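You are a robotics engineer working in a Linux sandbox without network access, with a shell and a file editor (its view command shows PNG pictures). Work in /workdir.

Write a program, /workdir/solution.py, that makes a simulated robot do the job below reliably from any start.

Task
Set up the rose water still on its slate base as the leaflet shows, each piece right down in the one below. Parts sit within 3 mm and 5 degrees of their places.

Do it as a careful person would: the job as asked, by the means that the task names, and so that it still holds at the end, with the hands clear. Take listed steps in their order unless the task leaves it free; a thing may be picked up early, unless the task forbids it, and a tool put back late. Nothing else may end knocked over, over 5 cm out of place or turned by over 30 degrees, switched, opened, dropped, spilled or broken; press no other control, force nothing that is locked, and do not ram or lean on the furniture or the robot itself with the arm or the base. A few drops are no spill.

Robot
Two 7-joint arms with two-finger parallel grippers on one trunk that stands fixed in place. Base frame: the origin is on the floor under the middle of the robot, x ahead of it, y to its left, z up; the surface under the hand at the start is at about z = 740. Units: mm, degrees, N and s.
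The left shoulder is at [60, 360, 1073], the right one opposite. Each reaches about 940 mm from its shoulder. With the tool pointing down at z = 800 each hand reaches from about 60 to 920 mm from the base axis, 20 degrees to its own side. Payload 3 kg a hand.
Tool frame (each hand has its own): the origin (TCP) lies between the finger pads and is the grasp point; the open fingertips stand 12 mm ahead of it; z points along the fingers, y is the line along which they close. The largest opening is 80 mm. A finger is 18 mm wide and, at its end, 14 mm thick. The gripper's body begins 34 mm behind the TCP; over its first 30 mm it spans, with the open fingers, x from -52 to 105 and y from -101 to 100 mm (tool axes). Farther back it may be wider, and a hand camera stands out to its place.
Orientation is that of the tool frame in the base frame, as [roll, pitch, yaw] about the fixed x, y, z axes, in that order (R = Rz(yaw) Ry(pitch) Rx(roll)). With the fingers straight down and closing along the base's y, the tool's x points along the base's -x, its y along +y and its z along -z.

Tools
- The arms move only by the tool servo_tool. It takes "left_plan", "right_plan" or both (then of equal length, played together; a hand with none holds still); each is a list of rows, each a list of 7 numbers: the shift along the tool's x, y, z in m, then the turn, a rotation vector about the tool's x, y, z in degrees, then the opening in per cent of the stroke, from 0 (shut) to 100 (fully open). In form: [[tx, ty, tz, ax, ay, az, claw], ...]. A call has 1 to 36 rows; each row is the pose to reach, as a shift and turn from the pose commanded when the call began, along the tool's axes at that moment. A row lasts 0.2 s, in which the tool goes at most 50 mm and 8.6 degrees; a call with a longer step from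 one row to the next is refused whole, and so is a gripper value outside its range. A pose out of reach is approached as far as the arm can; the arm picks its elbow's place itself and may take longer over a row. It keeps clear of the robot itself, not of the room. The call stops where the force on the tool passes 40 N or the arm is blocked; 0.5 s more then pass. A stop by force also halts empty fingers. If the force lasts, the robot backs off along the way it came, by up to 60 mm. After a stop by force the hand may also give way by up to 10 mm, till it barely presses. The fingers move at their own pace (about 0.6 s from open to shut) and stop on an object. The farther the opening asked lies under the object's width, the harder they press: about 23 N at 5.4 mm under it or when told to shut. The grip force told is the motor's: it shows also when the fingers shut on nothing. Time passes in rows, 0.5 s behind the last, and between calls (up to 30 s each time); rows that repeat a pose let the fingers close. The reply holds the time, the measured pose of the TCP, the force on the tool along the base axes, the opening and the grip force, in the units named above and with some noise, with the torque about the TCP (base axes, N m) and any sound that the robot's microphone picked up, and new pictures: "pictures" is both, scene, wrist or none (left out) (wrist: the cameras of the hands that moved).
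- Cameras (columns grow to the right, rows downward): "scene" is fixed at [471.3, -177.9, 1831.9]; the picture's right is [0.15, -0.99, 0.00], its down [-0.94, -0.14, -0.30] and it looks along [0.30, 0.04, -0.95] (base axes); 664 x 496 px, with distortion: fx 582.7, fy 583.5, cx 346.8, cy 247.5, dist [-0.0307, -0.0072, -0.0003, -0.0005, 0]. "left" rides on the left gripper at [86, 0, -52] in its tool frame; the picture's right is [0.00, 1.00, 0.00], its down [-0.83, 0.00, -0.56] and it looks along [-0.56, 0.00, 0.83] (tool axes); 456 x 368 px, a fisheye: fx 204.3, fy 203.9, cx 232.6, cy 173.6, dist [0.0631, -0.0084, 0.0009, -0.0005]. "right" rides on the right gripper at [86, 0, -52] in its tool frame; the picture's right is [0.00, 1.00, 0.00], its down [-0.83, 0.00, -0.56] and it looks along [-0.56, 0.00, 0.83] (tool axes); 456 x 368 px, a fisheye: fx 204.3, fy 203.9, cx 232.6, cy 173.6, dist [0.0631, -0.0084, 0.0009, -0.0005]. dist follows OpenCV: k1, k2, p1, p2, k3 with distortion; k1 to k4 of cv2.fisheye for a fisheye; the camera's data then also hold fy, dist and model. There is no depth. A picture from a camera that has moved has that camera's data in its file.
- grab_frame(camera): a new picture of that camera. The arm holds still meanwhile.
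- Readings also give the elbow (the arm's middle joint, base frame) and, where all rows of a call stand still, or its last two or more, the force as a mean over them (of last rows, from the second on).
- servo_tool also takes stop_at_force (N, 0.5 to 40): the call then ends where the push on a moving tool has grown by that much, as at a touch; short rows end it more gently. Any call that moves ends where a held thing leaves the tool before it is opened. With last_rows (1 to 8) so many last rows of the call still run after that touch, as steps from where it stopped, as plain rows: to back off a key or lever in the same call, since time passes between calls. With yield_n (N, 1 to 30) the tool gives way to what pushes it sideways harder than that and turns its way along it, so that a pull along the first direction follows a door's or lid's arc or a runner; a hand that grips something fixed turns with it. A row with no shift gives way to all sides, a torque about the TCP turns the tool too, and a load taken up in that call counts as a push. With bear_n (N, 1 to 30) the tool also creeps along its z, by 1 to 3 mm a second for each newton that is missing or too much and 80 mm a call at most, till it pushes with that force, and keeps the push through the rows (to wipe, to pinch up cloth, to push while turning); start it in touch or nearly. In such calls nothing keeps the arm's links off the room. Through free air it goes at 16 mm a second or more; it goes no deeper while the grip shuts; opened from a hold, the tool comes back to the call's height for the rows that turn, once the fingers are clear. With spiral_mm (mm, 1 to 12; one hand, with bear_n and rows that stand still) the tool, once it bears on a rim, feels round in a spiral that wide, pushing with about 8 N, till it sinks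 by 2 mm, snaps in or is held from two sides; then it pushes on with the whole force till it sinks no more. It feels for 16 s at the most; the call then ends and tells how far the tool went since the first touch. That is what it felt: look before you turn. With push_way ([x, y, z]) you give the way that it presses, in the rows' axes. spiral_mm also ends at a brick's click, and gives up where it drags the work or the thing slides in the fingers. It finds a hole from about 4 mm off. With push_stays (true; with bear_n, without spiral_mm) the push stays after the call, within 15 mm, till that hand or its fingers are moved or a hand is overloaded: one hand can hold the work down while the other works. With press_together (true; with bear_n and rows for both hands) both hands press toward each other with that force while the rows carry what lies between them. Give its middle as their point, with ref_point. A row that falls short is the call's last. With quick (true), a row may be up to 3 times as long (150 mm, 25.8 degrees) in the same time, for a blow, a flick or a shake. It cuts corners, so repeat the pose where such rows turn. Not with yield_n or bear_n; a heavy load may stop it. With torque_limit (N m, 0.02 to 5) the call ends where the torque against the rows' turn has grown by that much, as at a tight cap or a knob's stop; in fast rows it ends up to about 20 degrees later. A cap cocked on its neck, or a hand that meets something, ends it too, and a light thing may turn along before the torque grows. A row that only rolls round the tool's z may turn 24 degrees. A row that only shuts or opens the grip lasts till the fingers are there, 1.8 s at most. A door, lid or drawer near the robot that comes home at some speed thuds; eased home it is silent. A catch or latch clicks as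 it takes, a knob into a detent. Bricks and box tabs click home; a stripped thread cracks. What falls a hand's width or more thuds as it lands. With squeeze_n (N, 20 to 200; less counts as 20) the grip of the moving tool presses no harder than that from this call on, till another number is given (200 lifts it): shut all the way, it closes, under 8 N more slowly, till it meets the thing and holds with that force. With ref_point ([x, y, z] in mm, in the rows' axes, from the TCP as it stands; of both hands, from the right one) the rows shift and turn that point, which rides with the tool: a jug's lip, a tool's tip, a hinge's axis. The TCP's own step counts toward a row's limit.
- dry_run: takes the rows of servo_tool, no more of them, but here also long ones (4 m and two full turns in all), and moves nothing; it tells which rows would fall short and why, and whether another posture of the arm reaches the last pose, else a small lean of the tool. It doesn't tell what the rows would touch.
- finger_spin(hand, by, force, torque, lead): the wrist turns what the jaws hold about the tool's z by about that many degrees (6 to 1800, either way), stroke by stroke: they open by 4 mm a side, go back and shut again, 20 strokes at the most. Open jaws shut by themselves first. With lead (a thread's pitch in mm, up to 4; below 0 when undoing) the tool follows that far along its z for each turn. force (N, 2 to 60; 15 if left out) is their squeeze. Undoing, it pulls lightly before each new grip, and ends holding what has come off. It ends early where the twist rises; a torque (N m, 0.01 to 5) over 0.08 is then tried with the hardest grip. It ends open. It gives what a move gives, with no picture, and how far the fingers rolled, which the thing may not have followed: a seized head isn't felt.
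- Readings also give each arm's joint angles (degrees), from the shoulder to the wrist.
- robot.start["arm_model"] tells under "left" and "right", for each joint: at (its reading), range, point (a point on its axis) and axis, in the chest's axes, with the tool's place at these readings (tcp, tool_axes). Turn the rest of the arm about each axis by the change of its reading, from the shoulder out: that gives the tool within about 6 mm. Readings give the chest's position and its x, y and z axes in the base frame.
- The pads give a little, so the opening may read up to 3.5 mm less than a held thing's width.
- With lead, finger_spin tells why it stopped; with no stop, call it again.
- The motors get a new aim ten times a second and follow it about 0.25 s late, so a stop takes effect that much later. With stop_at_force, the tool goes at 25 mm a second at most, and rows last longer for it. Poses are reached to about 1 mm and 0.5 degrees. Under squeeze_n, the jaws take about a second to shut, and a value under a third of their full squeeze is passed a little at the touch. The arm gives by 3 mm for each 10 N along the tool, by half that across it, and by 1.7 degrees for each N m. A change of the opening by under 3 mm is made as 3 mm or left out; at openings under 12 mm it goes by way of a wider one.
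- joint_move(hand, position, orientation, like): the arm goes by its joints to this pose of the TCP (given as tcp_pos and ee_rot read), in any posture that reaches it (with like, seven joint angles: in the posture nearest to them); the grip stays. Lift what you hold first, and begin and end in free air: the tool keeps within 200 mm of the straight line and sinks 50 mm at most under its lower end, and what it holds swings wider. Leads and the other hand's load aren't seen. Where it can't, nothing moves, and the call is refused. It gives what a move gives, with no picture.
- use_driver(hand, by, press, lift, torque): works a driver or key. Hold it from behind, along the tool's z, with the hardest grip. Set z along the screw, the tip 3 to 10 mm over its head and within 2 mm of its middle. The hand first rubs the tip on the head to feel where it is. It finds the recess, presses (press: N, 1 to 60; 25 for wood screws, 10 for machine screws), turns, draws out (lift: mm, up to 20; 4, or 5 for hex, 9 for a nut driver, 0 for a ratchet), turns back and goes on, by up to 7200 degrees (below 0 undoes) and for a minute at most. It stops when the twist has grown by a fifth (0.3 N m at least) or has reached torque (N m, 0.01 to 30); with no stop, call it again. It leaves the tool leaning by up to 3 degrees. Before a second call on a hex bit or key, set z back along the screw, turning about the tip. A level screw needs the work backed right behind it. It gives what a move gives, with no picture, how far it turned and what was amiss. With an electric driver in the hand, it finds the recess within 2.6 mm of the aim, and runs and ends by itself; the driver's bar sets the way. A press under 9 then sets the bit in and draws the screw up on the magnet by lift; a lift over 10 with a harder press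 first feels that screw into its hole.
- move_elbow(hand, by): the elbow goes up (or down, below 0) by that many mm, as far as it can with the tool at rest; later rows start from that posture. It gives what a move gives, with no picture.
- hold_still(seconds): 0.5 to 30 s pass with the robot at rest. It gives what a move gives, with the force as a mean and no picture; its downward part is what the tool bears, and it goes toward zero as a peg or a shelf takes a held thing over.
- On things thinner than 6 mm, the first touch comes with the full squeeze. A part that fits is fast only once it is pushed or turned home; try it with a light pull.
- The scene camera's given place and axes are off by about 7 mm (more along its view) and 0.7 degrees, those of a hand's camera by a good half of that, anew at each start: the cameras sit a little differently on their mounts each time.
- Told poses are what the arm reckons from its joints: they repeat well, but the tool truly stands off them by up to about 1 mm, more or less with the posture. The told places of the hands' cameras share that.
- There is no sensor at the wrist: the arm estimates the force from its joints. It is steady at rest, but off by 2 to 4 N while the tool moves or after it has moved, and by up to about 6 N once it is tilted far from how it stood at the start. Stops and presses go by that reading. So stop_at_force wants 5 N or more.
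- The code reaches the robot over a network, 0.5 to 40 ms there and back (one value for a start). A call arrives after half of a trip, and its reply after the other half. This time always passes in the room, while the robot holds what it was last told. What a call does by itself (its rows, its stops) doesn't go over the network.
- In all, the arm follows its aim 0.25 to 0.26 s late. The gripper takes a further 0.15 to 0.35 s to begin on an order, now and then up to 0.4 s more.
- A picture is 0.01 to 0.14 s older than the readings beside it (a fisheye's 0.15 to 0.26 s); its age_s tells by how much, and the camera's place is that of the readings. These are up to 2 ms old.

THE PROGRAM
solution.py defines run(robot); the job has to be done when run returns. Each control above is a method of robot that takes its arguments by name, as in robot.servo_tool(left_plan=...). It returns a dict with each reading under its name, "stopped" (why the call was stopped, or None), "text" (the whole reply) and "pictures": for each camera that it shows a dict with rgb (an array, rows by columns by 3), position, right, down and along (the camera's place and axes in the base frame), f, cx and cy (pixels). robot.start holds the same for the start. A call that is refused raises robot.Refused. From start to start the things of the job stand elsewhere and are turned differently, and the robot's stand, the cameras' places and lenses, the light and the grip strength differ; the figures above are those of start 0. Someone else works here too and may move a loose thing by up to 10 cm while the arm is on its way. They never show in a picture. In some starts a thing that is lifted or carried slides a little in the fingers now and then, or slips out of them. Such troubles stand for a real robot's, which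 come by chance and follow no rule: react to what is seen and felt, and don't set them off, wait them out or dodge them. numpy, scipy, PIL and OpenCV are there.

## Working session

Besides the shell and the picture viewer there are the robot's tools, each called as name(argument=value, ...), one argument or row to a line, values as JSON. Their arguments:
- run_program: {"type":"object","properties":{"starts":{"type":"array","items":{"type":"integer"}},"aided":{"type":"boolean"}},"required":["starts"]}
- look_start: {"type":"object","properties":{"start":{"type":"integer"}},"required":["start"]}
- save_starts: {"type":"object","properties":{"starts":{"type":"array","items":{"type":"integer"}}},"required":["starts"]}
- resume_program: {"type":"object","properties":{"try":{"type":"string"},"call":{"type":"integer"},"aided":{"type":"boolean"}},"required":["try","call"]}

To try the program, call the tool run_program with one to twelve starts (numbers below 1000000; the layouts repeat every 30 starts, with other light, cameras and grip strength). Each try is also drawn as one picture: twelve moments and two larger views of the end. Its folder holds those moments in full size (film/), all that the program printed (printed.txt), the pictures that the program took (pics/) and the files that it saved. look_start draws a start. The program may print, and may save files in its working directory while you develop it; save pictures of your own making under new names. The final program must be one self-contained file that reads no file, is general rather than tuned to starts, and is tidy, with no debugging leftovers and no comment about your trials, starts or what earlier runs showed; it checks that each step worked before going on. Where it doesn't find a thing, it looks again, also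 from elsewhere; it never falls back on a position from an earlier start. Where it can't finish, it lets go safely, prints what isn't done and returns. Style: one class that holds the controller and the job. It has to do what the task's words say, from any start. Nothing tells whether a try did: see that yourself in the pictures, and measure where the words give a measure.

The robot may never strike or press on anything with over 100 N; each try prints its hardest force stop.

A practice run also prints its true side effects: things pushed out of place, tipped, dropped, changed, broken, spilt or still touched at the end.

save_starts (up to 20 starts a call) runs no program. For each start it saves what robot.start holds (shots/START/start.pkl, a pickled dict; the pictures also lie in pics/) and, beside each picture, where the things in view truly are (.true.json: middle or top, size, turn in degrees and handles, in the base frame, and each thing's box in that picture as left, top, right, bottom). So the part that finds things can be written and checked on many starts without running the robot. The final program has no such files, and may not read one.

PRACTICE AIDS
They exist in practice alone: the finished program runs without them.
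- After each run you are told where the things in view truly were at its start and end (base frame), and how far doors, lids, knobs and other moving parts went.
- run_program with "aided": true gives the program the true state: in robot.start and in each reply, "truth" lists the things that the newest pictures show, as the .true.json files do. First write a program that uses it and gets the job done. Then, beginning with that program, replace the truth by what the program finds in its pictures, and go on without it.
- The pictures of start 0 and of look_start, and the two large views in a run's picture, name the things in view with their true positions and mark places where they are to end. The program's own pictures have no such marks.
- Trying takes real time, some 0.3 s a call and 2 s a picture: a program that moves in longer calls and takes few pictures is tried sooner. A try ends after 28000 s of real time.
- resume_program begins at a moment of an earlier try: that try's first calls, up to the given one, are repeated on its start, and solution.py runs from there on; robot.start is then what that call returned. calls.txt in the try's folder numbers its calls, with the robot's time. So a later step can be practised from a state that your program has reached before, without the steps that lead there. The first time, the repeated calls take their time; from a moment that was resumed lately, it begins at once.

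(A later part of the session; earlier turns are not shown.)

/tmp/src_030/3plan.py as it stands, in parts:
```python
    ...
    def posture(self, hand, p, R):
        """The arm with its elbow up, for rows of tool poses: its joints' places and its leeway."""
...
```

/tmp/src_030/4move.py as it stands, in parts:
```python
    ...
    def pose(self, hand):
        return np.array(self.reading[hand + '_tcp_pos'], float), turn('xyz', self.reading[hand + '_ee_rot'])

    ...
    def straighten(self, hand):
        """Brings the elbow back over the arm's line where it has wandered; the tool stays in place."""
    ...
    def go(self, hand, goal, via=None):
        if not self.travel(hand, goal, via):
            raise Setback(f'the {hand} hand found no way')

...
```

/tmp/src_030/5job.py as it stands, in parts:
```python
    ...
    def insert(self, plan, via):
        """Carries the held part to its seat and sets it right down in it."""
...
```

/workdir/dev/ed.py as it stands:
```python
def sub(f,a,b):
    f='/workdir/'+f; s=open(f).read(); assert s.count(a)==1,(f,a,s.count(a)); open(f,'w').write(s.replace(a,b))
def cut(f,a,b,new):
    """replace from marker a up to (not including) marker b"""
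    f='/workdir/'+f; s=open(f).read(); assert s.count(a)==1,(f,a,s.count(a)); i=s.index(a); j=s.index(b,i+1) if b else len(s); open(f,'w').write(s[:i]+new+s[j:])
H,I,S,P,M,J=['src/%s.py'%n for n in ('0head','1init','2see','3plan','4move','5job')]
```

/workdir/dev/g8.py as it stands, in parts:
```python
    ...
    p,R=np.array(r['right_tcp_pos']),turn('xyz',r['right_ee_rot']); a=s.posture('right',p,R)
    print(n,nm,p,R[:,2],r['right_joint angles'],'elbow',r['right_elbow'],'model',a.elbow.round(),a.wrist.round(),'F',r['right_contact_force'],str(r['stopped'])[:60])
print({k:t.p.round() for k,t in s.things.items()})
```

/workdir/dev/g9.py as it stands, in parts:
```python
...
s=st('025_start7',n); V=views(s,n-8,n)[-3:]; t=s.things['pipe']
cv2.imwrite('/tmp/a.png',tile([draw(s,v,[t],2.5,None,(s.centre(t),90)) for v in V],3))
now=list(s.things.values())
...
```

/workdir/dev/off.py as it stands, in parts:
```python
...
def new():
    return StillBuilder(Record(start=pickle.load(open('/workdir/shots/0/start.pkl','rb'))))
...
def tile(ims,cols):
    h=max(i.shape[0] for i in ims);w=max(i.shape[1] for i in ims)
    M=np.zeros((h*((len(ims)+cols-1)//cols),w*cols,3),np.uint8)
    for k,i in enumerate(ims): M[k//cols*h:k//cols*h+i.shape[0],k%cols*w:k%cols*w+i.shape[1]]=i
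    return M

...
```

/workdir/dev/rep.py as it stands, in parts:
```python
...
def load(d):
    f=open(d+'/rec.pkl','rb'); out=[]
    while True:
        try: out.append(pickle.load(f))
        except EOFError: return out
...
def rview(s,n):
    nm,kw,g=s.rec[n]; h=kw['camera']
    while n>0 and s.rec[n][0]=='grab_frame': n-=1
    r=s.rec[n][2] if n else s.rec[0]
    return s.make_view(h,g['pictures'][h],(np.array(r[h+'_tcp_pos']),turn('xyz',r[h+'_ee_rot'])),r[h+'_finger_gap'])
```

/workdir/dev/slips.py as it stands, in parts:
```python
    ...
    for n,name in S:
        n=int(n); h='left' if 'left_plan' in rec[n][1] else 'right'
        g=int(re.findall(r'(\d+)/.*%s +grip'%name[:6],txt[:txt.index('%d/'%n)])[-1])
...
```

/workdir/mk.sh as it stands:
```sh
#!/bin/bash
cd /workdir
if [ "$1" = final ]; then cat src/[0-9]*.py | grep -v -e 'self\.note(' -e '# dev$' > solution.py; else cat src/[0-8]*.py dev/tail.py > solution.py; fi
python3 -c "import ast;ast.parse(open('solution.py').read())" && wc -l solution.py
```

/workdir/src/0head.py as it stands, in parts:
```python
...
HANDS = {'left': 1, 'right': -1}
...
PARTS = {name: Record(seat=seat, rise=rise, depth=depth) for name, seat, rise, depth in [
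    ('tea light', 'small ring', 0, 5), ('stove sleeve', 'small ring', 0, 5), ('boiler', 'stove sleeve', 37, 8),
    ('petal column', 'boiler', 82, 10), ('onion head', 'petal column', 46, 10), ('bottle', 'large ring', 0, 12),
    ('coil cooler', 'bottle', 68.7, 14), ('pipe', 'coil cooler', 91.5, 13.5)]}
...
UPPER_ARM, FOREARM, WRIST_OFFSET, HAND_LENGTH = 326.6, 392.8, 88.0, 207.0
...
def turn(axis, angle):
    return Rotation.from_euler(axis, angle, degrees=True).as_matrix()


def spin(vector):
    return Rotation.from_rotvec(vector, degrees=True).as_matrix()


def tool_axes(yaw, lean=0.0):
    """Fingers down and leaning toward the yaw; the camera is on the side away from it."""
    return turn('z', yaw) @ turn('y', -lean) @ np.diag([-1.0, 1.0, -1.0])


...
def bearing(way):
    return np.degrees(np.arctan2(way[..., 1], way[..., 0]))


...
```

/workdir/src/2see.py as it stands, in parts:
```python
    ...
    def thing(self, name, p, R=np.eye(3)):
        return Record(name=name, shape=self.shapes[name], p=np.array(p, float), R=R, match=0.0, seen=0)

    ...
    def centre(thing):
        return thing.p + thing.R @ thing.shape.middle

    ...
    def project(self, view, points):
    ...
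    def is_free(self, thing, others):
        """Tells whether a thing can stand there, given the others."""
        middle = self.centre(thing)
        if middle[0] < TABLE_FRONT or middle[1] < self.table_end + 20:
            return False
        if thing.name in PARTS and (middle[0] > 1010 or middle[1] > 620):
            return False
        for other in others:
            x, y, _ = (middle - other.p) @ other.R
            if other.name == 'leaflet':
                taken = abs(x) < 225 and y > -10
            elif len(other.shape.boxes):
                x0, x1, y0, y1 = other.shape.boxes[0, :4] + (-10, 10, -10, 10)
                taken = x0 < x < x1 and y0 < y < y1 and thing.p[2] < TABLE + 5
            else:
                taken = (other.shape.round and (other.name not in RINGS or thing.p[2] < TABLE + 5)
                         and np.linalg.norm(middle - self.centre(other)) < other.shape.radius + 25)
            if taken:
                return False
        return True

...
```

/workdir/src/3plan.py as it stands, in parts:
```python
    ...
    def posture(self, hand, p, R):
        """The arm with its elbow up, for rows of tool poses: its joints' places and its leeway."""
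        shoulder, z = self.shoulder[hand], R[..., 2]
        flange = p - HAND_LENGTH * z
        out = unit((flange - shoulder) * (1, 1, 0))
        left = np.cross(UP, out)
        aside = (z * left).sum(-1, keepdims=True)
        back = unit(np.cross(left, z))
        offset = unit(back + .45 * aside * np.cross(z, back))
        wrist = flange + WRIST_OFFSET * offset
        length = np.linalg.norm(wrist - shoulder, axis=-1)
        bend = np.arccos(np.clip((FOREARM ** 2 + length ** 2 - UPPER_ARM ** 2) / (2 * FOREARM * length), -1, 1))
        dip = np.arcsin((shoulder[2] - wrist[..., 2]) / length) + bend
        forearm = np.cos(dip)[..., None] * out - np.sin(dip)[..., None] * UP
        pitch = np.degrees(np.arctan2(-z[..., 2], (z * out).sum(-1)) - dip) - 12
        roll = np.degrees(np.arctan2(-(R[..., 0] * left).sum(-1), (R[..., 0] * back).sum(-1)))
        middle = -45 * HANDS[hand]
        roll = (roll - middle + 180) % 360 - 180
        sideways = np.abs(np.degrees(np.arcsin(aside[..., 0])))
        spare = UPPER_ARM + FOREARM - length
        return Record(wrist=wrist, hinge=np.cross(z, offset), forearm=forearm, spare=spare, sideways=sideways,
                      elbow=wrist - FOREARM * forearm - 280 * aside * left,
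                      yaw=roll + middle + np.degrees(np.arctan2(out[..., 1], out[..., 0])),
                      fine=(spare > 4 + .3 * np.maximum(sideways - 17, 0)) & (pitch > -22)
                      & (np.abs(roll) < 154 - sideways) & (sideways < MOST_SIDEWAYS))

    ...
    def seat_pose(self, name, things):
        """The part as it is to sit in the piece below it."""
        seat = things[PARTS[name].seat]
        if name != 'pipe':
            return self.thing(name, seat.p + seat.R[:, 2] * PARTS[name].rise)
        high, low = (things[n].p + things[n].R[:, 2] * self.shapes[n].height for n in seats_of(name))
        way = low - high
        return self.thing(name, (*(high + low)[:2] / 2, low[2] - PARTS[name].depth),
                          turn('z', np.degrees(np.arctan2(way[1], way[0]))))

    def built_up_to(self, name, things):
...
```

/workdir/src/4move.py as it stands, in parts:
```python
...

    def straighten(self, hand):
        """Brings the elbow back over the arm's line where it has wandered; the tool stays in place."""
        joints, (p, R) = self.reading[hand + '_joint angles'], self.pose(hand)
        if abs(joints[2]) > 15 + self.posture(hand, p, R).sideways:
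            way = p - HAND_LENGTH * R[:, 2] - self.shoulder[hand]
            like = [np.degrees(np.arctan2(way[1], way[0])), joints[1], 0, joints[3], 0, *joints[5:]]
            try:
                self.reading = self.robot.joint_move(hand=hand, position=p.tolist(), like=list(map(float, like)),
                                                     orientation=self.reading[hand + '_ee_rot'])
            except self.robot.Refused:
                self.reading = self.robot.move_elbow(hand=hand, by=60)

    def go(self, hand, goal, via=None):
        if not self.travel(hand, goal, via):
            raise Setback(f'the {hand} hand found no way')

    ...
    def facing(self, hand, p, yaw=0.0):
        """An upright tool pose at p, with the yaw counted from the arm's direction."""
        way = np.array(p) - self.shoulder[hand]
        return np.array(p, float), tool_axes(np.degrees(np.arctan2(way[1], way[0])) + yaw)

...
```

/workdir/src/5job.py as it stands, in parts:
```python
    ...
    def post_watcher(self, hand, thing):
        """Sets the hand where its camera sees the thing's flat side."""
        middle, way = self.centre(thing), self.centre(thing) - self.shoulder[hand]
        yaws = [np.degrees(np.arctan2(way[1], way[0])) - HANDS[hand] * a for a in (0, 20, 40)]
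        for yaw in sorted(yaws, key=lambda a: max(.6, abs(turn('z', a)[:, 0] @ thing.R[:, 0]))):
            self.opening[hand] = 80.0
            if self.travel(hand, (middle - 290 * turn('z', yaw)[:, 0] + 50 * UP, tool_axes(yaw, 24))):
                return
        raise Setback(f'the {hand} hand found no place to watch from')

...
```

```bash
cd /workdir/dev; python3 - <<'EOF'
from rep import *
rec=load('/workdir/runs/030_start120'); ims=[]
s=new(); s.rec=rec
for n in range(1,34):
    nm,kw,r=rec[n]
    if nm=='grab_frame':
        v=rview(s,n); u=np.int32(s.project(v,np.array([735,-200,780.]))); im=np.pad(v.picture['rgb'][...,::-1],((200,200),(200,200),(0,0)))
        u=np.clip(u,-100,500); c=cv2.resize(im[u[1]+130:u[1]+270,u[0]+130:u[0]+270],(220,220)); cv2.putText(c,str(n),(4,18),0,.6,(0,255,0),2); ims.append(c)
    else:
        h='left' if 'left_plan' in kw or kw.get('hand')=='left' else 'right'
        print(n,nm,h,r['time_s'],r[h+'_tcp_pos'],r[h+'_contact_force'],[l for l in r['text'].split('\n') if 'sound' in l.lower() or 'thud' in l.lower()],r['stopped'])
cv2.imwrite('/tmp/a.png',tile(ims,5))
EOF
```

```text
1 servo_tool right 2.5 [449.3, -369.6, 1089.0] [0.5, 0.5, 0.2] [] None
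2 servo_tool left 4.2 [640.0, 380.6, 1000.4] [0.5, 1.4, -3.0] [] None
4 servo_tool left 5.7 [769.6, 318.6, 998.2] [-1.4, -2.0, -0.1] [] None
6 servo_tool left 7.9 [750.4, 70.8, 1001.1] [-1.1, 0.3, -1.3] [] None
8 servo_tool left 9.4 [639.8, 150.2, 1000.1] [-0.8, -0.9, -1.9] [] None
10 servo_tool left 12.6 [429.4, 510.4, 1089.2] [-0.9, 0.2, -0.8] [] None
11 servo_tool right 14.5 [640.3, -380.1, 999.5] [-0.5, 0.3, -0.3] [] None
13 servo_tool right 16.2 [769.7, -319.4, 999.9] [-0.5, 0.6, 0.7] [] None
15 servo_tool right 18.4 [750.8, -70.9, 998.7] [-1.0, 0.3, 0.1] [] None
17 servo_tool right 20.0 [639.7, -149.9, 1000.2] [0.2, 0.2, 1.5] [] None
19 servo_tool right 24.3 [773.5, -71.7, 899.8] [-0.5, 0.4, -0.8] [] None
20 joint_move right 25.4 [773.0, -71.3, 899.6] [-0.4, 0.0, 0.5] [] None
22 servo_tool right 28.4 [774.5, -72.0, 900.7] [-1.2, 0.7, 1.1] [] None
24 servo_tool right 31.4 [773.9, -71.5, 899.5] [0.4, 0.7, 1.3] [] None
25 joint_move right 32.6 [774.1, -71.8, 899.8] [-0.8, 0.3, -0.1] [] None
27 servo_tool right 36.3 [449.3, -369.8, 1088.3] [1.2, 0.7, 0.1] [] None
28 servo_tool left 41.2 [751.4, 19.1, 900.5] [-1.2, -0.8, -0.6] [] None
30 servo_tool left 44.2 [750.0, 18.5, 899.8] [-0.4, -0.3, -0.7] [] None
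32 servo_tool left 47.1 [749.9, 18.0, 900.0] [1.2, -1.5, -1.0] [] None
```

View /tmp/a.png

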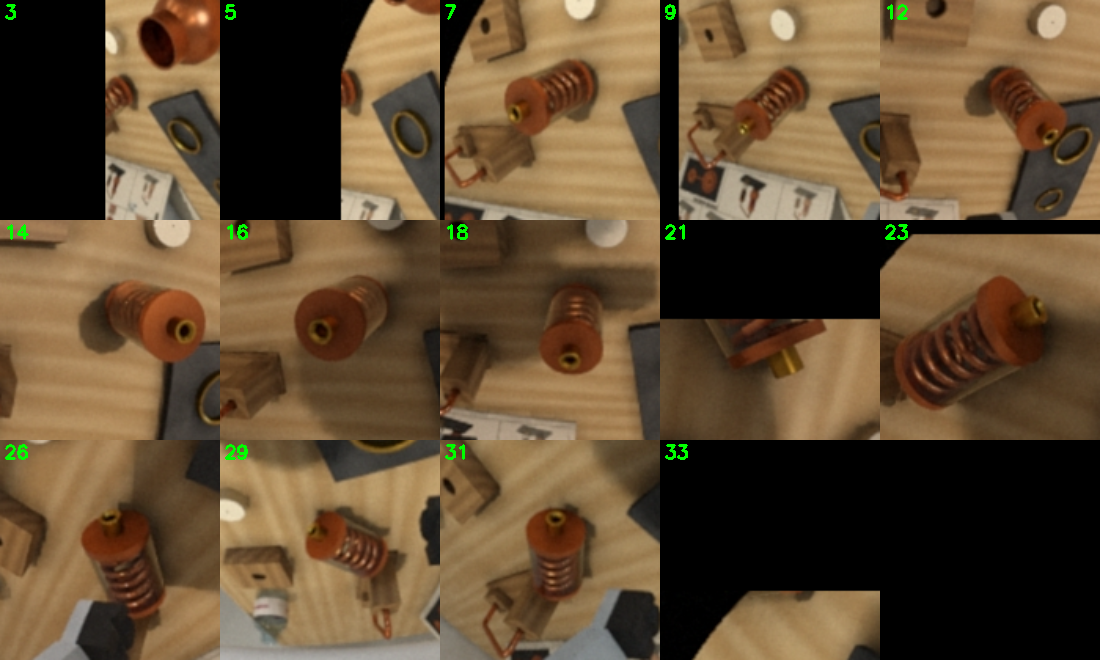

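```bash
cd /workdir/dev; cat > g11.py <<'EOF'
from rep import *
def fk(m,q):
    p=np.array(m['tcp'],float); R=np.array(m['tool_axes'],float).T
    for j in range(6,-1,-1):
        S=spin(np.array(m['axis'][j])*(q[j]-m['at'][j])); c=np.array(m['point'][j]); p=c+S@(p-c); R=S@R
    return p,R
out=[]
for d in sorted(glob.glob('/workdir/runs/030*')):
    rec=load(d); last=rec[0]
    for n in range(1,len(rec)):
        nm,kw,r=rec[n]
        if nm=='joint_move':
            h=kw['hand']; m=rec[0]['arm_model'][h]; a,b=np.array(last[h+'_joint angles']),np.array(r[h+'_joint angles'])
            P=np.array([fk(m,a+t*(b-a))[0] for t in np.linspace(0,1,11)]); D=P-P[0]
            out.append((d[-3:],n,round(D[:,2].min(),1),round(np.linalg.norm(D[:,:2],axis=1).max(),1),round(np.abs(b-a).max()),round(r['time_s']-last['time_s'],1),r[h+'_tcp_pos'][2]))
        if nm!='grab_frame': last=r
print([o for o in out if o[0]=='120'][:3]); print(len(out)); print(sorted(out,key=lambda o:o[2])[:5]); print(sorted(out,key=lambda o:-o[3])[:5])
EOF
python3 g11.py | sed 's/np.float64//g'
```

```text
[('120', 20, (-3.4), (1.9), 14, 1.1, 899.6), ('120', 25, (-3.4), (1.3), 15, 1.2, 899.8), ('120', 35, (-0.4), (0.7), 11, 1.0, 1091.6)]
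103
[('126', 34, (-43.1), (19.0), 55, 2.3, 899.1), ('123', 50, (-39.3), (26.2), 45, 1.9, 884.1), ('131', 34, (-36.1), (14.2), 50, 2.1, 899.4), ('127', 34, (-34.9), (13.7), 49, 2.2, 901.4), ('130', 33, (-26.9), (10.8), 43, 1.9, 899.4)]
[('123', 50, (-39.3), (26.2), 45, 1.9, 884.1), ('126', 34, (-43.1), (19.0), 55, 2.3, 899.1), ('131', 34, (-36.1), (14.2), 50, 2.1, 899.4), ('124', 37, (-20.0), (14.0), 41, 1.8, 884.6), ('127', 34, (-34.9), (13.7), 49, 2.2, 901.4)]
```

```bash
cd /workdir; python3 - <<'EOF'
import sys; sys.path.insert(0,'/workdir/dev')
from ed import *
cut(M,"    def straighten(self, hand):","    def go(self",'''    def straighten(self, hand):
        """Brings the elbow back over the arm's line where it has wandered, in steps so that the tool hardly dips."""
        joints, angles, (p, R) = self.reading[hand + '_joint angles'], self.reading[hand + '_ee_rot'], self.pose(hand)
        if abs(joints[2]) > 15 + self.posture(hand, p, R).sideways:
            way = p - HAND_LENGTH * R[:, 2] - self.shoulder[hand]
            straight = [bearing(way), joints[1], 0, joints[3], 0, *joints[5:]]
            try:
                for like in np.linspace(joints, straight, int(abs(joints[2]) / 17) + 2)[1:].tolist():
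                    self.reading = self.robot.joint_move(hand=hand, position=p.tolist(), orientation=angles, like=like)
            except self.robot.Refused:
                self.reading = self.robot.move_elbow(hand=hand, by=60)

''')
sub(M,"""        return np.array(p, float), tool_axes(np.degrees(np.arctan2(way[1], way[0])) + yaw)""","""        return np.array(p, float), tool_axes(bearing(way) + yaw)""")
sub(P,"yaw=roll + middle + np.degrees(np.arctan2(out[..., 1], out[..., 0])),","yaw=roll + middle + bearing(out),")
sub(P,"""        way = low - high
        return self.thing(name, (*(high + low)[:2] / 2, low[2] - PARTS[name].depth),
                          turn('z', np.degrees(np.arctan2(way[1], way[0]))))
""","""        return self.thing(name, (*(high + low)[:2] / 2, low[2] - PARTS[name].depth), turn('z', bearing(low - high)))
""")
sub(J,"""        middle, way = self.centre(thing), self.centre(thing) - self.shoulder[hand]
        yaws = [np.degrees(np.arctan2(way[1], way[0])) - HANDS[hand] * a for a in (0, 20, 40)]
""","""        middle = self.centre(thing)
        yaws = [bearing(middle - self.shoulder[hand]) - HANDS[hand] * a for a in (0, 20, 40)]
""")
EOF
./mk.sh; sed -i "s#runs/030\*'#runs/%s*'%sys.argv[1]#" dev/g11.py
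```

```text
2002 solution.py
```

run_program(
  starts=[132,133,134,135,136,137,138,139,140],
)

```text
start 132: the program ran to its end; ended at 326 s after 199 calls; force stops 0; side effects: none; picture: runs/031_start132/film.png
truly, at the start (base frame, mm): slate base middle [759.0, 113.0, 754.0], turned -96.0 degrees; tea light middle [620.0, 98.0, 748.0], turned -121.0 degrees; stove sleeve middle [744.0, 318.0, 762.0], turned 8.0 degrees; copper boiler middle [619.0, 276.0, 786.0], turned -1.0 degrees; petal column middle [698.0, 415.0, 768.0], turned 84.0 degrees; onion head middle [833.0, 376.0, 770.0], turned 117.0 degrees; rose water bottle middle [618.0, 12.0, 782.0], turned -140.0 degrees; coil cooler middle [847.0, -192.0, 792.0], turned -61.0 degrees; swan neck pipe middle [734.0, -167.0, 802.0], turned -90.0 degrees; cooler block middle [630.0, -85.0, 753.0], turned -90.0 degrees; pipe rest middle [734.0, -167.0, 777.0], turned -90.0 degrees; name plate middle [660.0, 600.0, 765.0], turned -90.0 degrees; plate block middle [660.0, 600.0, 750.0], turned -90.0 degrees
truly, at the end (base frame, mm): slate base middle [759.0, 113.0, 754.0], turned -96.0 degrees; stove sleeve middle [765.0, 167.0, 778.0], turned 8.0 degrees; copper boiler middle [765.0, 168.0, 839.0], turned -1.0 degrees; petal column middle [765.0, 168.0, 903.0], turned 84.0 degrees; onion head middle [765.0, 167.0, 951.0], turned 116.0 degrees; rose water bottle middle [752.0, 48.0, 798.0], turned -140.0 degrees; coil cooler middle [752.0, 48.0, 877.0], turned -49.0 degrees; swan neck pipe middle [757.0, 107.0, 966.0], turned -98.0 degrees; rose head middle [651.0, 706.0, 788.0], turned -50.0 degrees; name plate middle [660.0, 600.0, 765.0], turned -90.0 degrees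; plate block middle [660.0, 600.0, 750.0], turned -90.0 degrees; rose block middle [650.0, 705.0, 755.0], turned -90.0 degrees
The still is set up.

start 133: the program ran to its end; ended at 488 s after 270 calls; force stops 0; side effects: none; picture: runs/031_start133/film.png
truly, at the start (base frame, mm): slate base middle [783.0, 122.0, 754.0], turned -89.0 degrees; tea light middle [653.0, 361.0, 748.0], turned -85.0 degrees; stove sleeve middle [640.0, 221.0, 762.0], turned 154.0 degrees; copper boiler middle [653.0, 488.0, 786.0], turned -88.0 degrees; petal column middle [939.0, 215.0, 768.0], turned 28.0 degrees; onion head middle [740.0, 343.0, 770.0], turned -54.0 degrees; rose water bottle middle [698.0, -191.0, 782.0], turned -9.0 degrees; coil cooler middle [630.0, 114.0, 792.0], turned -59.0 degrees; swan neck pipe middle [785.0, -137.0, 802.0], turned -86.0 degrees; cooler block middle [630.0, -85.0, 753.0], turned -90.0 degrees; pipe rest middle [785.0, -136.0, 777.0], turned -86.0 degrees; name plate middle [660.0, 600.0, 765.0], turned -90.0 degrees
truly, at the end (base frame, mm): slate base middle [783.0, 122.0, 754.0], turned -89.0 degrees; stove sleeve middle [782.0, 178.0, 778.0], turned 154.0 degrees; copper boiler middle [782.0, 177.0, 839.0], turned -88.0 degrees; petal column middle [782.0, 177.0, 903.0], turned 52.0 degrees; onion head middle [783.0, 178.0, 951.0], turned -54.0 degrees; rose water bottle middle [785.0, 58.0, 798.0], turned 15.0 degrees; coil cooler middle [785.0, 57.0, 877.0], turned 71.0 degrees; swan neck pipe middle [784.0, 117.0, 966.0], turned -89.0 degrees; rose head middle [651.0, 706.0, 788.0], turned -50.0 degrees; name plate middle [660.0, 600.0, 765.0], turned -90.0 degrees; plate block middle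 [660.0, 600.0, 750.0], turned -90.0 degrees; rose block middle [650.0, 705.0, 755.0], turned -90.0 degrees
Setback: not found: coil cooler.
The still is set up.

start 134: the program ran to its end; ended at 353 s after 211 calls; force stops 0; side effects: none; picture: runs/031_start134/film.png
truly, at the start (base frame, mm): slate base middle [750.0, 57.0, 754.0], turned -90.0 degrees; tea light middle [629.0, 91.0, 748.0], turned 87.0 degrees; stove sleeve middle [616.0, 216.0, 762.0], turned -23.0 degrees; copper boiler middle [660.0, 383.0, 786.0], turned 59.0 degrees; petal column middle [870.0, 267.0, 768.0], turned 82.0 degrees; onion head middle [916.0, 354.0, 770.0], turned -165.0 degrees; rose water bottle middle [611.0, -40.0, 782.0], turned 21.0 degrees; coil cooler middle [614.0, -265.0, 792.0], turned 42.0 degrees; swan neck pipe middle [783.0, -197.0, 802.0], turned -109.0 degrees; cooler block middle [630.0, -135.0, 753.0], turned -90.0 degrees; pipe rest middle [783.0, -197.0, 777.0], turned -109.0 degrees; name plate middle [660.0, 550.0, 765.0], turned -90.0 degrees; plate block middle [660.0, 550.0, 750.0], turned -90.0 degrees; rose head middle [651.0, 656.0, 788.0], turned -50.0 degrees; glass dome middle [800.0, 605.0, 822.0], turned -90.0 degrees; rose block middle [650.0, 655.0, 755.0], turned -90.0 degrees
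truly, at the end (base frame, mm): slate base middle [750.0, 57.0, 754.0], turned -90.0 degrees; stove sleeve middle [750.0, 111.0, 778.0], turned -23.0 degrees; copper boiler middle [749.0, 111.0, 839.0], turned 59.0 degrees; petal column middle [749.0, 111.0, 903.0], turned 57.0 degrees; onion head middle [749.0, 112.0, 951.0], turned -177.0 degrees; rose water bottle middle [750.0, -8.0, 798.0], turned 22.0 degrees; coil cooler middle [750.0, -7.0, 877.0], turned 42.0 degrees; swan neck pipe middle [749.0, 52.0, 966.0], turned -89.0 degrees; name plate middle [660.0, 550.0, 765.0], turned -90.0 degrees; plate block middle [660.0, 550.0, 750.0], turned -90.0 degrees; rose block middle [650.0, 655.0, 755.0], turned -90.0 degrees; cooler block middle [630.0, -135.0, 753.0], turned -90.0 degrees
Setback: the hand met something on its way down to the stove sleeve.
The still is set up.

start 135: the program ran to its end; ended at 383 s after 223 calls; force stops 0; side effects: none; picture: runs/031_start135/film.png
truly, at the start (base frame, mm): slate base middle [780.0, 2.0, 754.0], turned 89.0 degrees; tea light middle [668.0, 46.0, 748.0], turned 163.0 degrees; stove sleeve middle [606.0, 127.0, 762.0], turned -76.0 degrees; copper boiler middle [709.0, 317.0, 786.0], turned -15.0 degrees; petal column middle [709.0, 194.0, 768.0], turned 59.0 degrees; onion head middle [912.0, 174.0, 770.0], turned 164.0 degrees; rose water bottle middle [654.0, -80.0, 782.0], turned 39.0 degrees; coil cooler middle [649.0, -284.0, 792.0], turned 172.0 degrees; swan neck pipe middle [755.0, -283.0, 802.0], turned -100.0 degrees; cooler block middle [630.0, -185.0, 753.0], turned -90.0 degrees; pipe rest middle [755.0, -283.0, 777.0], turned -100.0 degrees; name plate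 middle [660.0, 500.0, 765.0], turned -90.0 degrees; plate block middle [660.0, 500.0, 750.0], turned -90.0 degrees; glass dome middle [800.0, 555.0, 822.0], turned -90.0 degrees; rose head middle [651.0, 606.0, 788.0], turned -50.0 degrees; leaflet middle [945.0, -371.0, 873.0], turned -84.0 degrees
truly, at the end (base frame, mm): slate base middle [780.0, 2.0, 754.0], turned 89.0 degrees; tea light middle [779.0, -52.0, 764.0], turned 164.0 degrees; stove sleeve middle [779.0, -52.0, 778.0], turned -76.0 degrees; copper boiler middle [779.0, -52.0, 839.0], turned -27.0 degrees; petal column middle [778.0, -53.0, 903.0], turned 59.0 degrees; onion head middle [778.0, -53.0, 951.0], turned 152.0 degrees; rose water bottle middle [781.0, 66.0, 798.0], turned 0.0 degrees; coil cooler middle [781.0, 66.0, 877.0], turned -164.0 degrees; swan neck pipe middle [780.0, 7.0, 966.0], turned 88.0 degrees; name plate middle [660.0, 500.0, 765.0], turned -90.0 degrees; plate block middle [660.0, 500.0, 750.0], turned -90.0 degrees; rose block middle [650.0, 605.0, 755.0], turned -90.0 degrees; cooler block middle [630.0, -185.0, 753.0], turned -90.0 degrees
Setback: the coil cooler slipped out of the fingers.
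The still is set up.

start 136: the program ran to its end; ended at 359 s after 205 calls; force stops 0; side effects: none; picture: runs/031_start136/film.png
truly, at the start (base frame, mm): slate base middle [771.0, -65.0, 754.0], turned -100.0 degrees; tea light middle [557.0, -23.0, 748.0], turned -167.0 degrees; stove sleeve middle [610.0, 48.0, 762.0], turned -97.0 degrees; copper boiler middle [669.0, 266.0, 786.0], turned 156.0 degrees; petal column middle [676.0, 141.0, 768.0], turned -155.0 degrees; onion head middle [874.0, 142.0, 770.0], turned 1.0 degrees; rose water bottle middle [601.0, -117.0, 782.0], turned 116.0 degrees; coil cooler middle [664.0, -406.0, 792.0], turned -163.0 degrees; swan neck pipe middle [795.0, -343.0, 802.0], turned -60.0 degrees; name plate middle [660.0, 400.0, 765.0], turned -90.0 degrees; cooler block middle [630.0, -285.0, 753.0], turned -90.0 degrees; plate block middle [660.0, 400.0, 750.0], turned -90.0 degrees; rose head middle [651.0, 506.0, 788.0], turned -50.0 degrees; pipe rest middle [795.0, -342.0, 777.0], turned -60.0 degrees; glass dome middle [800.0, 455.0, 822.0], turned -90.0 degrees; rose block middle [650.0, 505.0, 755.0], turned -90.0 degrees
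truly, at the end (base frame, mm): slate base middle [771.0, -65.0, 754.0], turned -100.0 degrees; stove sleeve middle [781.0, -11.0, 778.0], turned -96.0 degrees; copper boiler middle [782.0, -12.0, 839.0], turned 156.0 degrees; petal column middle [781.0, -12.0, 903.0], turned -155.0 degrees; onion head middle [781.0, -12.0, 951.0], turned 1.0 degrees; rose water bottle middle [759.0, -128.0, 798.0], turned 116.0 degrees; coil cooler middle [759.0, -129.0, 877.0], turned -163.0 degrees; swan neck pipe middle [770.0, -70.0, 966.0], turned -101.0 degrees; rose head middle [651.0, 506.0, 788.0], turned -50.0 degrees; cooler block middle [630.0, -285.0, 753.0], turned -90.0 degrees; rose block middle [650.0, 505.0, 755.0], turned -90.0 degrees; name plate middle [660.0, 400.0, 765.0], turned -90.0 degrees; plate block middle [660.0, 400.0, 750.0], turned -90.0 degrees
The still is set up.

start 137: the program ran to its end; ended at 334 s after 196 calls; force stops 0; side effects: none; picture: runs/031_start137/film.png
truly, at the start (base frame, mm): slate base middle [778.0, -83.0, 754.0], turned -83.0 degrees; tea light middle [586.0, -11.0, 748.0], turned -109.0 degrees; stove sleeve middle [632.0, 71.0, 762.0], turned 143.0 degrees; copper boiler middle [667.0, 195.0, 786.0], turned -20.0 degrees; petal column middle [868.0, 226.0, 768.0], turned 90.0 degrees; onion head middle [862.0, 140.0, 770.0], turned 146.0 degrees; rose water bottle middle [623.0, -217.0, 782.0], turned -76.0 degrees; coil cooler middle [645.0, -319.0, 802.0], turned -89.0 degrees; swan neck pipe middle [806.0, -357.0, 802.0], turned -101.0 degrees; cooler block middle [645.0, -319.0, 753.0], turned -89.0 degrees; name plate middle [660.0, 400.0, 765.0], turned -90.0 degrees; plate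 block middle [660.0, 400.0, 750.0], turned -90.0 degrees; rose head middle [651.0, 506.0, 788.0], turned -50.0 degrees; glass dome middle [800.0, 455.0, 822.0], turned -90.0 degrees; pipe rest middle [806.0, -356.0, 777.0], turned -101.0 degrees; rose block middle [650.0, 505.0, 755.0], turned -90.0 degrees
truly, at the end (base frame, mm): slate base middle [778.0, -83.0, 754.0], turned -83.0 degrees; stove sleeve middle [771.0, -29.0, 778.0], turned 143.0 degrees; copper boiler middle [771.0, -29.0, 839.0], turned -20.0 degrees; petal column middle [772.0, -28.0, 903.0], turned 102.0 degrees; onion head middle [772.0, -28.0, 951.0], turned 134.0 degrees; rose water bottle middle [786.0, -147.0, 798.0], turned 21.0 degrees; coil cooler middle [786.0, -148.0, 877.0], turned -89.0 degrees; swan neck pipe middle [779.0, -88.0, 966.0], turned -84.0 degrees; rose head middle [651.0, 506.0, 788.0], turned -50.0 degrees; cooler block middle [645.0, -319.0, 753.0], turned -89.0 degrees; rose block middle [650.0, 505.0, 755.0], turned -90.0 degrees; name plate middle [660.0, 400.0, 765.0], turned -90.0 degrees; plate block middle [660.0, 400.0, 750.0], turned -90.0 degrees
The still is set up.

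start 138: the program ran to its end; ended at 331 s after 197 calls; force stops 0; side effects: none; picture: runs/031_start138/film.png
truly, at the start (base frame, mm): slate base middle [767.0, -76.0, 754.0], turned -89.0 degrees; tea light middle [576.0, 85.0, 748.0], turned 112.0 degrees; stove sleeve middle [606.0, 292.0, 762.0], turned -154.0 degrees; copper boiler middle [693.0, 136.0, 786.0], turned 154.0 degrees; petal column middle [891.0, 132.0, 768.0], turned 103.0 degrees; onion head middle [695.0, 259.0, 770.0], turned -176.0 degrees; rose water bottle middle [643.0, -76.0, 782.0], turned -95.0 degrees; coil cooler middle [633.0, -388.0, 792.0], turned 64.0 degrees; swan neck pipe middle [750.0, -339.0, 802.0], turned -90.0 degrees; cooler block middle [630.0, -285.0, 753.0], turned -90.0 degrees; pipe rest middle [750.0, -339.0, 777.0], turned -90.0 degrees; name plate middle [660.0, 400.0, 765.0], turned -90.0 degrees; plate block middle [660.0, 400.0, 750.0], turned -90.0 degrees; rose head middle [651.0, 506.0, 788.0], turned -50.0 degrees; glass dome middle [800.0, 455.0, 822.0], turned -90.0 degrees; rose block middle [650.0, 505.0, 755.0], turned -90.0 degrees
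truly, at the end (base frame, mm): slate base middle [767.0, -76.0, 754.0], turned -89.0 degrees; stove sleeve middle [766.0, -22.0, 778.0], turned -153.0 degrees; copper boiler middle [765.0, -22.0, 839.0], turned 154.0 degrees; petal column middle [765.0, -21.0, 903.0], turned 92.0 degrees; onion head middle [765.0, -21.0, 951.0], turned -180.0 degrees; rose water bottle middle [768.0, -141.0, 798.0], turned -95.0 degrees; coil cooler middle [769.0, -141.0, 877.0], turned 64.0 degrees; swan neck pipe middle [767.0, -81.0, 966.0], turned -88.0 degrees; rose head middle [651.0, 506.0, 788.0], turned -50.0 degrees; cooler block middle [630.0, -285.0, 753.0], turned -90.0 degrees; rose block middle [650.0, 505.0, 755.0], turned -90.0 degrees; name plate middle [660.0, 400.0, 765.0], turned -90.0 degrees; plate block middle [660.0, 400.0, 750.0], turned -90.0 degrees; pipe rest middle [750.0, -339.0, 777.0], turned -90.0 degrees
The still is set up.

start 139: the program ran to its end; ended at 332 s after 192 calls; force stops 0; side effects: none; picture: runs/031_start139/film.png
truly, at the start (base frame, mm): slate base middle [820.0, 130.0, 754.0], turned 179.0 degrees; tea light middle [589.0, 162.0, 748.0], turned -101.0 degrees; stove sleeve middle [594.0, 253.0, 762.0], turned -117.0 degrees; copper boiler middle [612.0, 428.0, 786.0], turned -28.0 degrees; petal column middle [783.0, 251.0, 768.0], turned -16.0 degrees; onion head middle [737.0, 435.0, 770.0], turned 90.0 degrees; rose water bottle middle [613.0, 29.0, 782.0], turned 82.0 degrees; coil cooler middle [602.0, -214.0, 792.0], turned -84.0 degrees; swan neck pipe middle [717.0, -111.0, 802.0], turned -97.0 degrees; cooler block middle [630.0, -85.0, 753.0], turned -90.0 degrees; pipe rest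 middle [717.0, -111.0, 777.0], turned -97.0 degrees; name plate middle [660.0, 600.0, 765.0], turned -90.0 degrees; plate block middle [660.0, 600.0, 750.0], turned -90.0 degrees; rose head middle [651.0, 706.0, 788.0], turned -50.0 degrees
truly, at the end (base frame, mm): slate base middle [820.0, 130.0, 754.0], turned 179.0 degrees; stove sleeve middle [876.0, 129.0, 778.0], turned -117.0 degrees; copper boiler middle [875.0, 129.0, 839.0], turned -40.0 degrees; petal column middle [874.0, 129.0, 903.0], turned -16.0 degrees; onion head middle [874.0, 129.0, 951.0], turned 78.0 degrees; rose water bottle middle [754.0, 131.0, 798.0], turned 82.0 degrees; coil cooler middle [754.0, 131.0, 877.0], turned -84.0 degrees; swan neck pipe middle [814.0, 130.0, 966.0], turned 179.0 degrees; rose head middle [651.0, 706.0, 788.0], turned -50.0 degrees; name plate middle [660.0, 600.0, 765.0], turned -90.0 degrees; plate block middle [660.0, 600.0, 750.0], turned -90.0 degrees; rose block middle [650.0, 705.0, 755.0], turned -90.0 degrees
The still is set up.

start 140: the program ran to its end; ended at 433 s after 246 calls; force stops 0; side effects: none; picture: runs/031_start140/film.png
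truly, at the start (base frame, mm): slate base middle [752.0, 53.0, 754.0], turned 92.0 degrees; tea light middle [590.0, 118.0, 748.0], turned 31.0 degrees; stove sleeve middle [596.0, 212.0, 762.0], turned -101.0 degrees; copper boiler middle [657.0, 333.0, 786.0], turned 151.0 degrees; petal column middle [825.0, 244.0, 768.0], turned 117.0 degrees; onion head middle [819.0, 366.0, 770.0], turned -170.0 degrees; rose water bottle middle [629.0, -43.0, 782.0], turned -33.0 degrees; coil cooler middle [912.0, -141.0, 792.0], turned 38.0 degrees; swan neck pipe middle [768.0, -229.0, 802.0], turned -79.0 degrees; cooler block middle [630.0, -135.0, 753.0], turned -90.0 degrees; name plate middle [660.0, 550.0, 765.0], turned -90.0 degrees; plate block middle [660.0, 550.0, 750.0], turned -90.0 degrees; rose head middle [651.0, 656.0, 788.0], turned -50.0 degrees; glass dome middle [800.0, 605.0, 822.0], turned -90.0 degrees; pipe rest middle [768.0, -228.0, 777.0], turned -79.0 degrees; rose block middle [650.0, 655.0, 755.0], turned -90.0 degrees
truly, at the end (base frame, mm): slate base middle [752.0, 53.0, 754.0], turned 92.0 degrees; stove sleeve middle [754.0, -2.0, 778.0], turned -101.0 degrees; copper boiler middle [754.0, -2.0, 839.0], turned 152.0 degrees; petal column middle [754.0, -2.0, 903.0], turned 117.0 degrees; onion head middle [754.0, -2.0, 951.0], turned -176.0 degrees; rose water bottle middle [751.0, 118.0, 798.0], turned -70.0 degrees; coil cooler middle [751.0, 119.0, 877.0], turned -9.0 degrees; swan neck pipe middle [752.0, 59.0, 966.0], turned 92.0 degrees; rose head middle [651.0, 656.0, 788.0], turned -50.0 degrees; name plate middle [660.0, 550.0, 765.0], turned -90.0 degrees; plate block middle [660.0, 550.0, 750.0], turned -90.0 degrees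; rose block middle [650.0, 655.0, 755.0], turned -90.0 degrees; cooler block middle [630.0, -135.0, 753.0], turned -90.0 degrees
Setback: the coil cooler does not sit right.
The still is set up.
```

```bash
cd /workdir; ls; cat mk.sh; wc -l src/*; cd dev; python3 g11.py 031 | tail -30; cd ..; python3 dev/sm.py 031 133 140 | tail -80
```

```text
dev
layouts.json
mk.sh
pics
runs
shots
solution.py
src
start0
tab.py
#!/bin/bash
cd /workdir
if [ "$1" = final ]; then cat src/[0-9]*.py | grep -v -e 'self\.note(' -e '# dev$' > solution.py; else cat src/[0-8]*.py dev/tail.py > solution.py; fi
python3 -c "import ast;ast.parse(open('solution.py').read())" && wc -l solution.py
   273 src/0head.py
    28 src/1init.py
   506 src/2see.py
   476 src/3plan.py
   125 src/4move.py
   563 src/5job.py
     4 src/9run.py
  1975 total
[]
133
[('133', 96, np.float64(-207.6), np.float64(71.4), 120, 4.6, 1089.7), ('134', 34, np.float64(-28.3), np.float64(11.1), 44, 2.0, 899.6), ('140', 33, np.float64(-28.2), np.float64(11.1), 44, 2.0, 899.1), ('137', 35, np.float64(-11.1), np.float64(4.4), 27, 1.5, 900.2), ('138', 38, np.float64(-11.0), np.float64(6.5), 27, 1.5, 900.0)]
[('133', 96, np.float64(-207.6), np.float64(71.4), 120, 4.6, 1089.7), ('134', 34, np.float64(-28.3), np.float64(11.1), 44, 2.0, 899.6), ('140', 33, np.float64(-28.2), np.float64(11.1), 44, 2.0, 899.1), ('138', 38, np.float64(-11.0), np.float64(6.5), 27, 1.5, 900.0), ('137', 36, np.float64(-10.6), np.float64(5.6), 27, 1.5, 899.3)]
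== 133
 38/14   54s !! not found: coil cooler
 59/22   86s !! brass 2.99
 68/25  108s !! brass 2.00
 68/25  108s !! brass -1.04
 68/25  108s !! brass -2.71
 68/25  108s coil c close  [623.4 -4.8 766.1] m0.53 axis [3.6 57.2 1.1]
 68/25  108s coil c close  [619.7 40.2 768.5] m0.33 axis [9.1 -54.1 16.7]
 68/25  108s coil c close  [627.3 65.6 767.5] m0.35 axis [3.9 57.1 1.8]
 68/25  108s coil c fallen [623.4 -4.8 766.1] m0.53 axis [3.6 57.2 1.1]
 68/25  108s petal  plan   [940.1 217.3 740.0] left lean -42 cost 19.2 yaw -191->-173 [840.0 320.0 740.0]
 89/29  162s coil c plan   [623.4 -4.8 766.1] right lean -29 cost 22.6 yaw 81->178 [580.0 -400.0 740.0]
220/73  399s large  seat   d[-2.1 -3.1 -0.0] r[-0.0 0.0 -0.0] m0.74 n224
== 140
108/40  192s onion  hover  d[-2.2 2.8 -0.0] r[0.0 -0.0 -0.0] m0.61 n169
139/52  247s bottle press  d[0.4 0.8 9.4] r[0.4 0.2 -0.0] m0.67 n129
140/52  249s bottle press2 d[0.6 -0.2 8.5] r[0.1 -0.0 0.0] m0.67 n129
144/53  255s bottle press  d[0.1 0.1 8.2] r[0.2 -0.1 0.0] m0.67 n129
145/53  259s bottle press2 d[0.2 0.2 -0.3] r[0.1 -0.1 0.0] m0.67 n129
168/60  307s coil c placed d[-4.3 -1.5 0.2] r[-0.1 1.1 0.0] m0.74 n216 at[747.9 117.2 824.9]
168/60  307s !! the coil cooler does not sit right
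198/71  352s coil c atseat d[-2.2 -0.2 -0.3] r[0.2 -0.2 0.0] m0.61 n983
```

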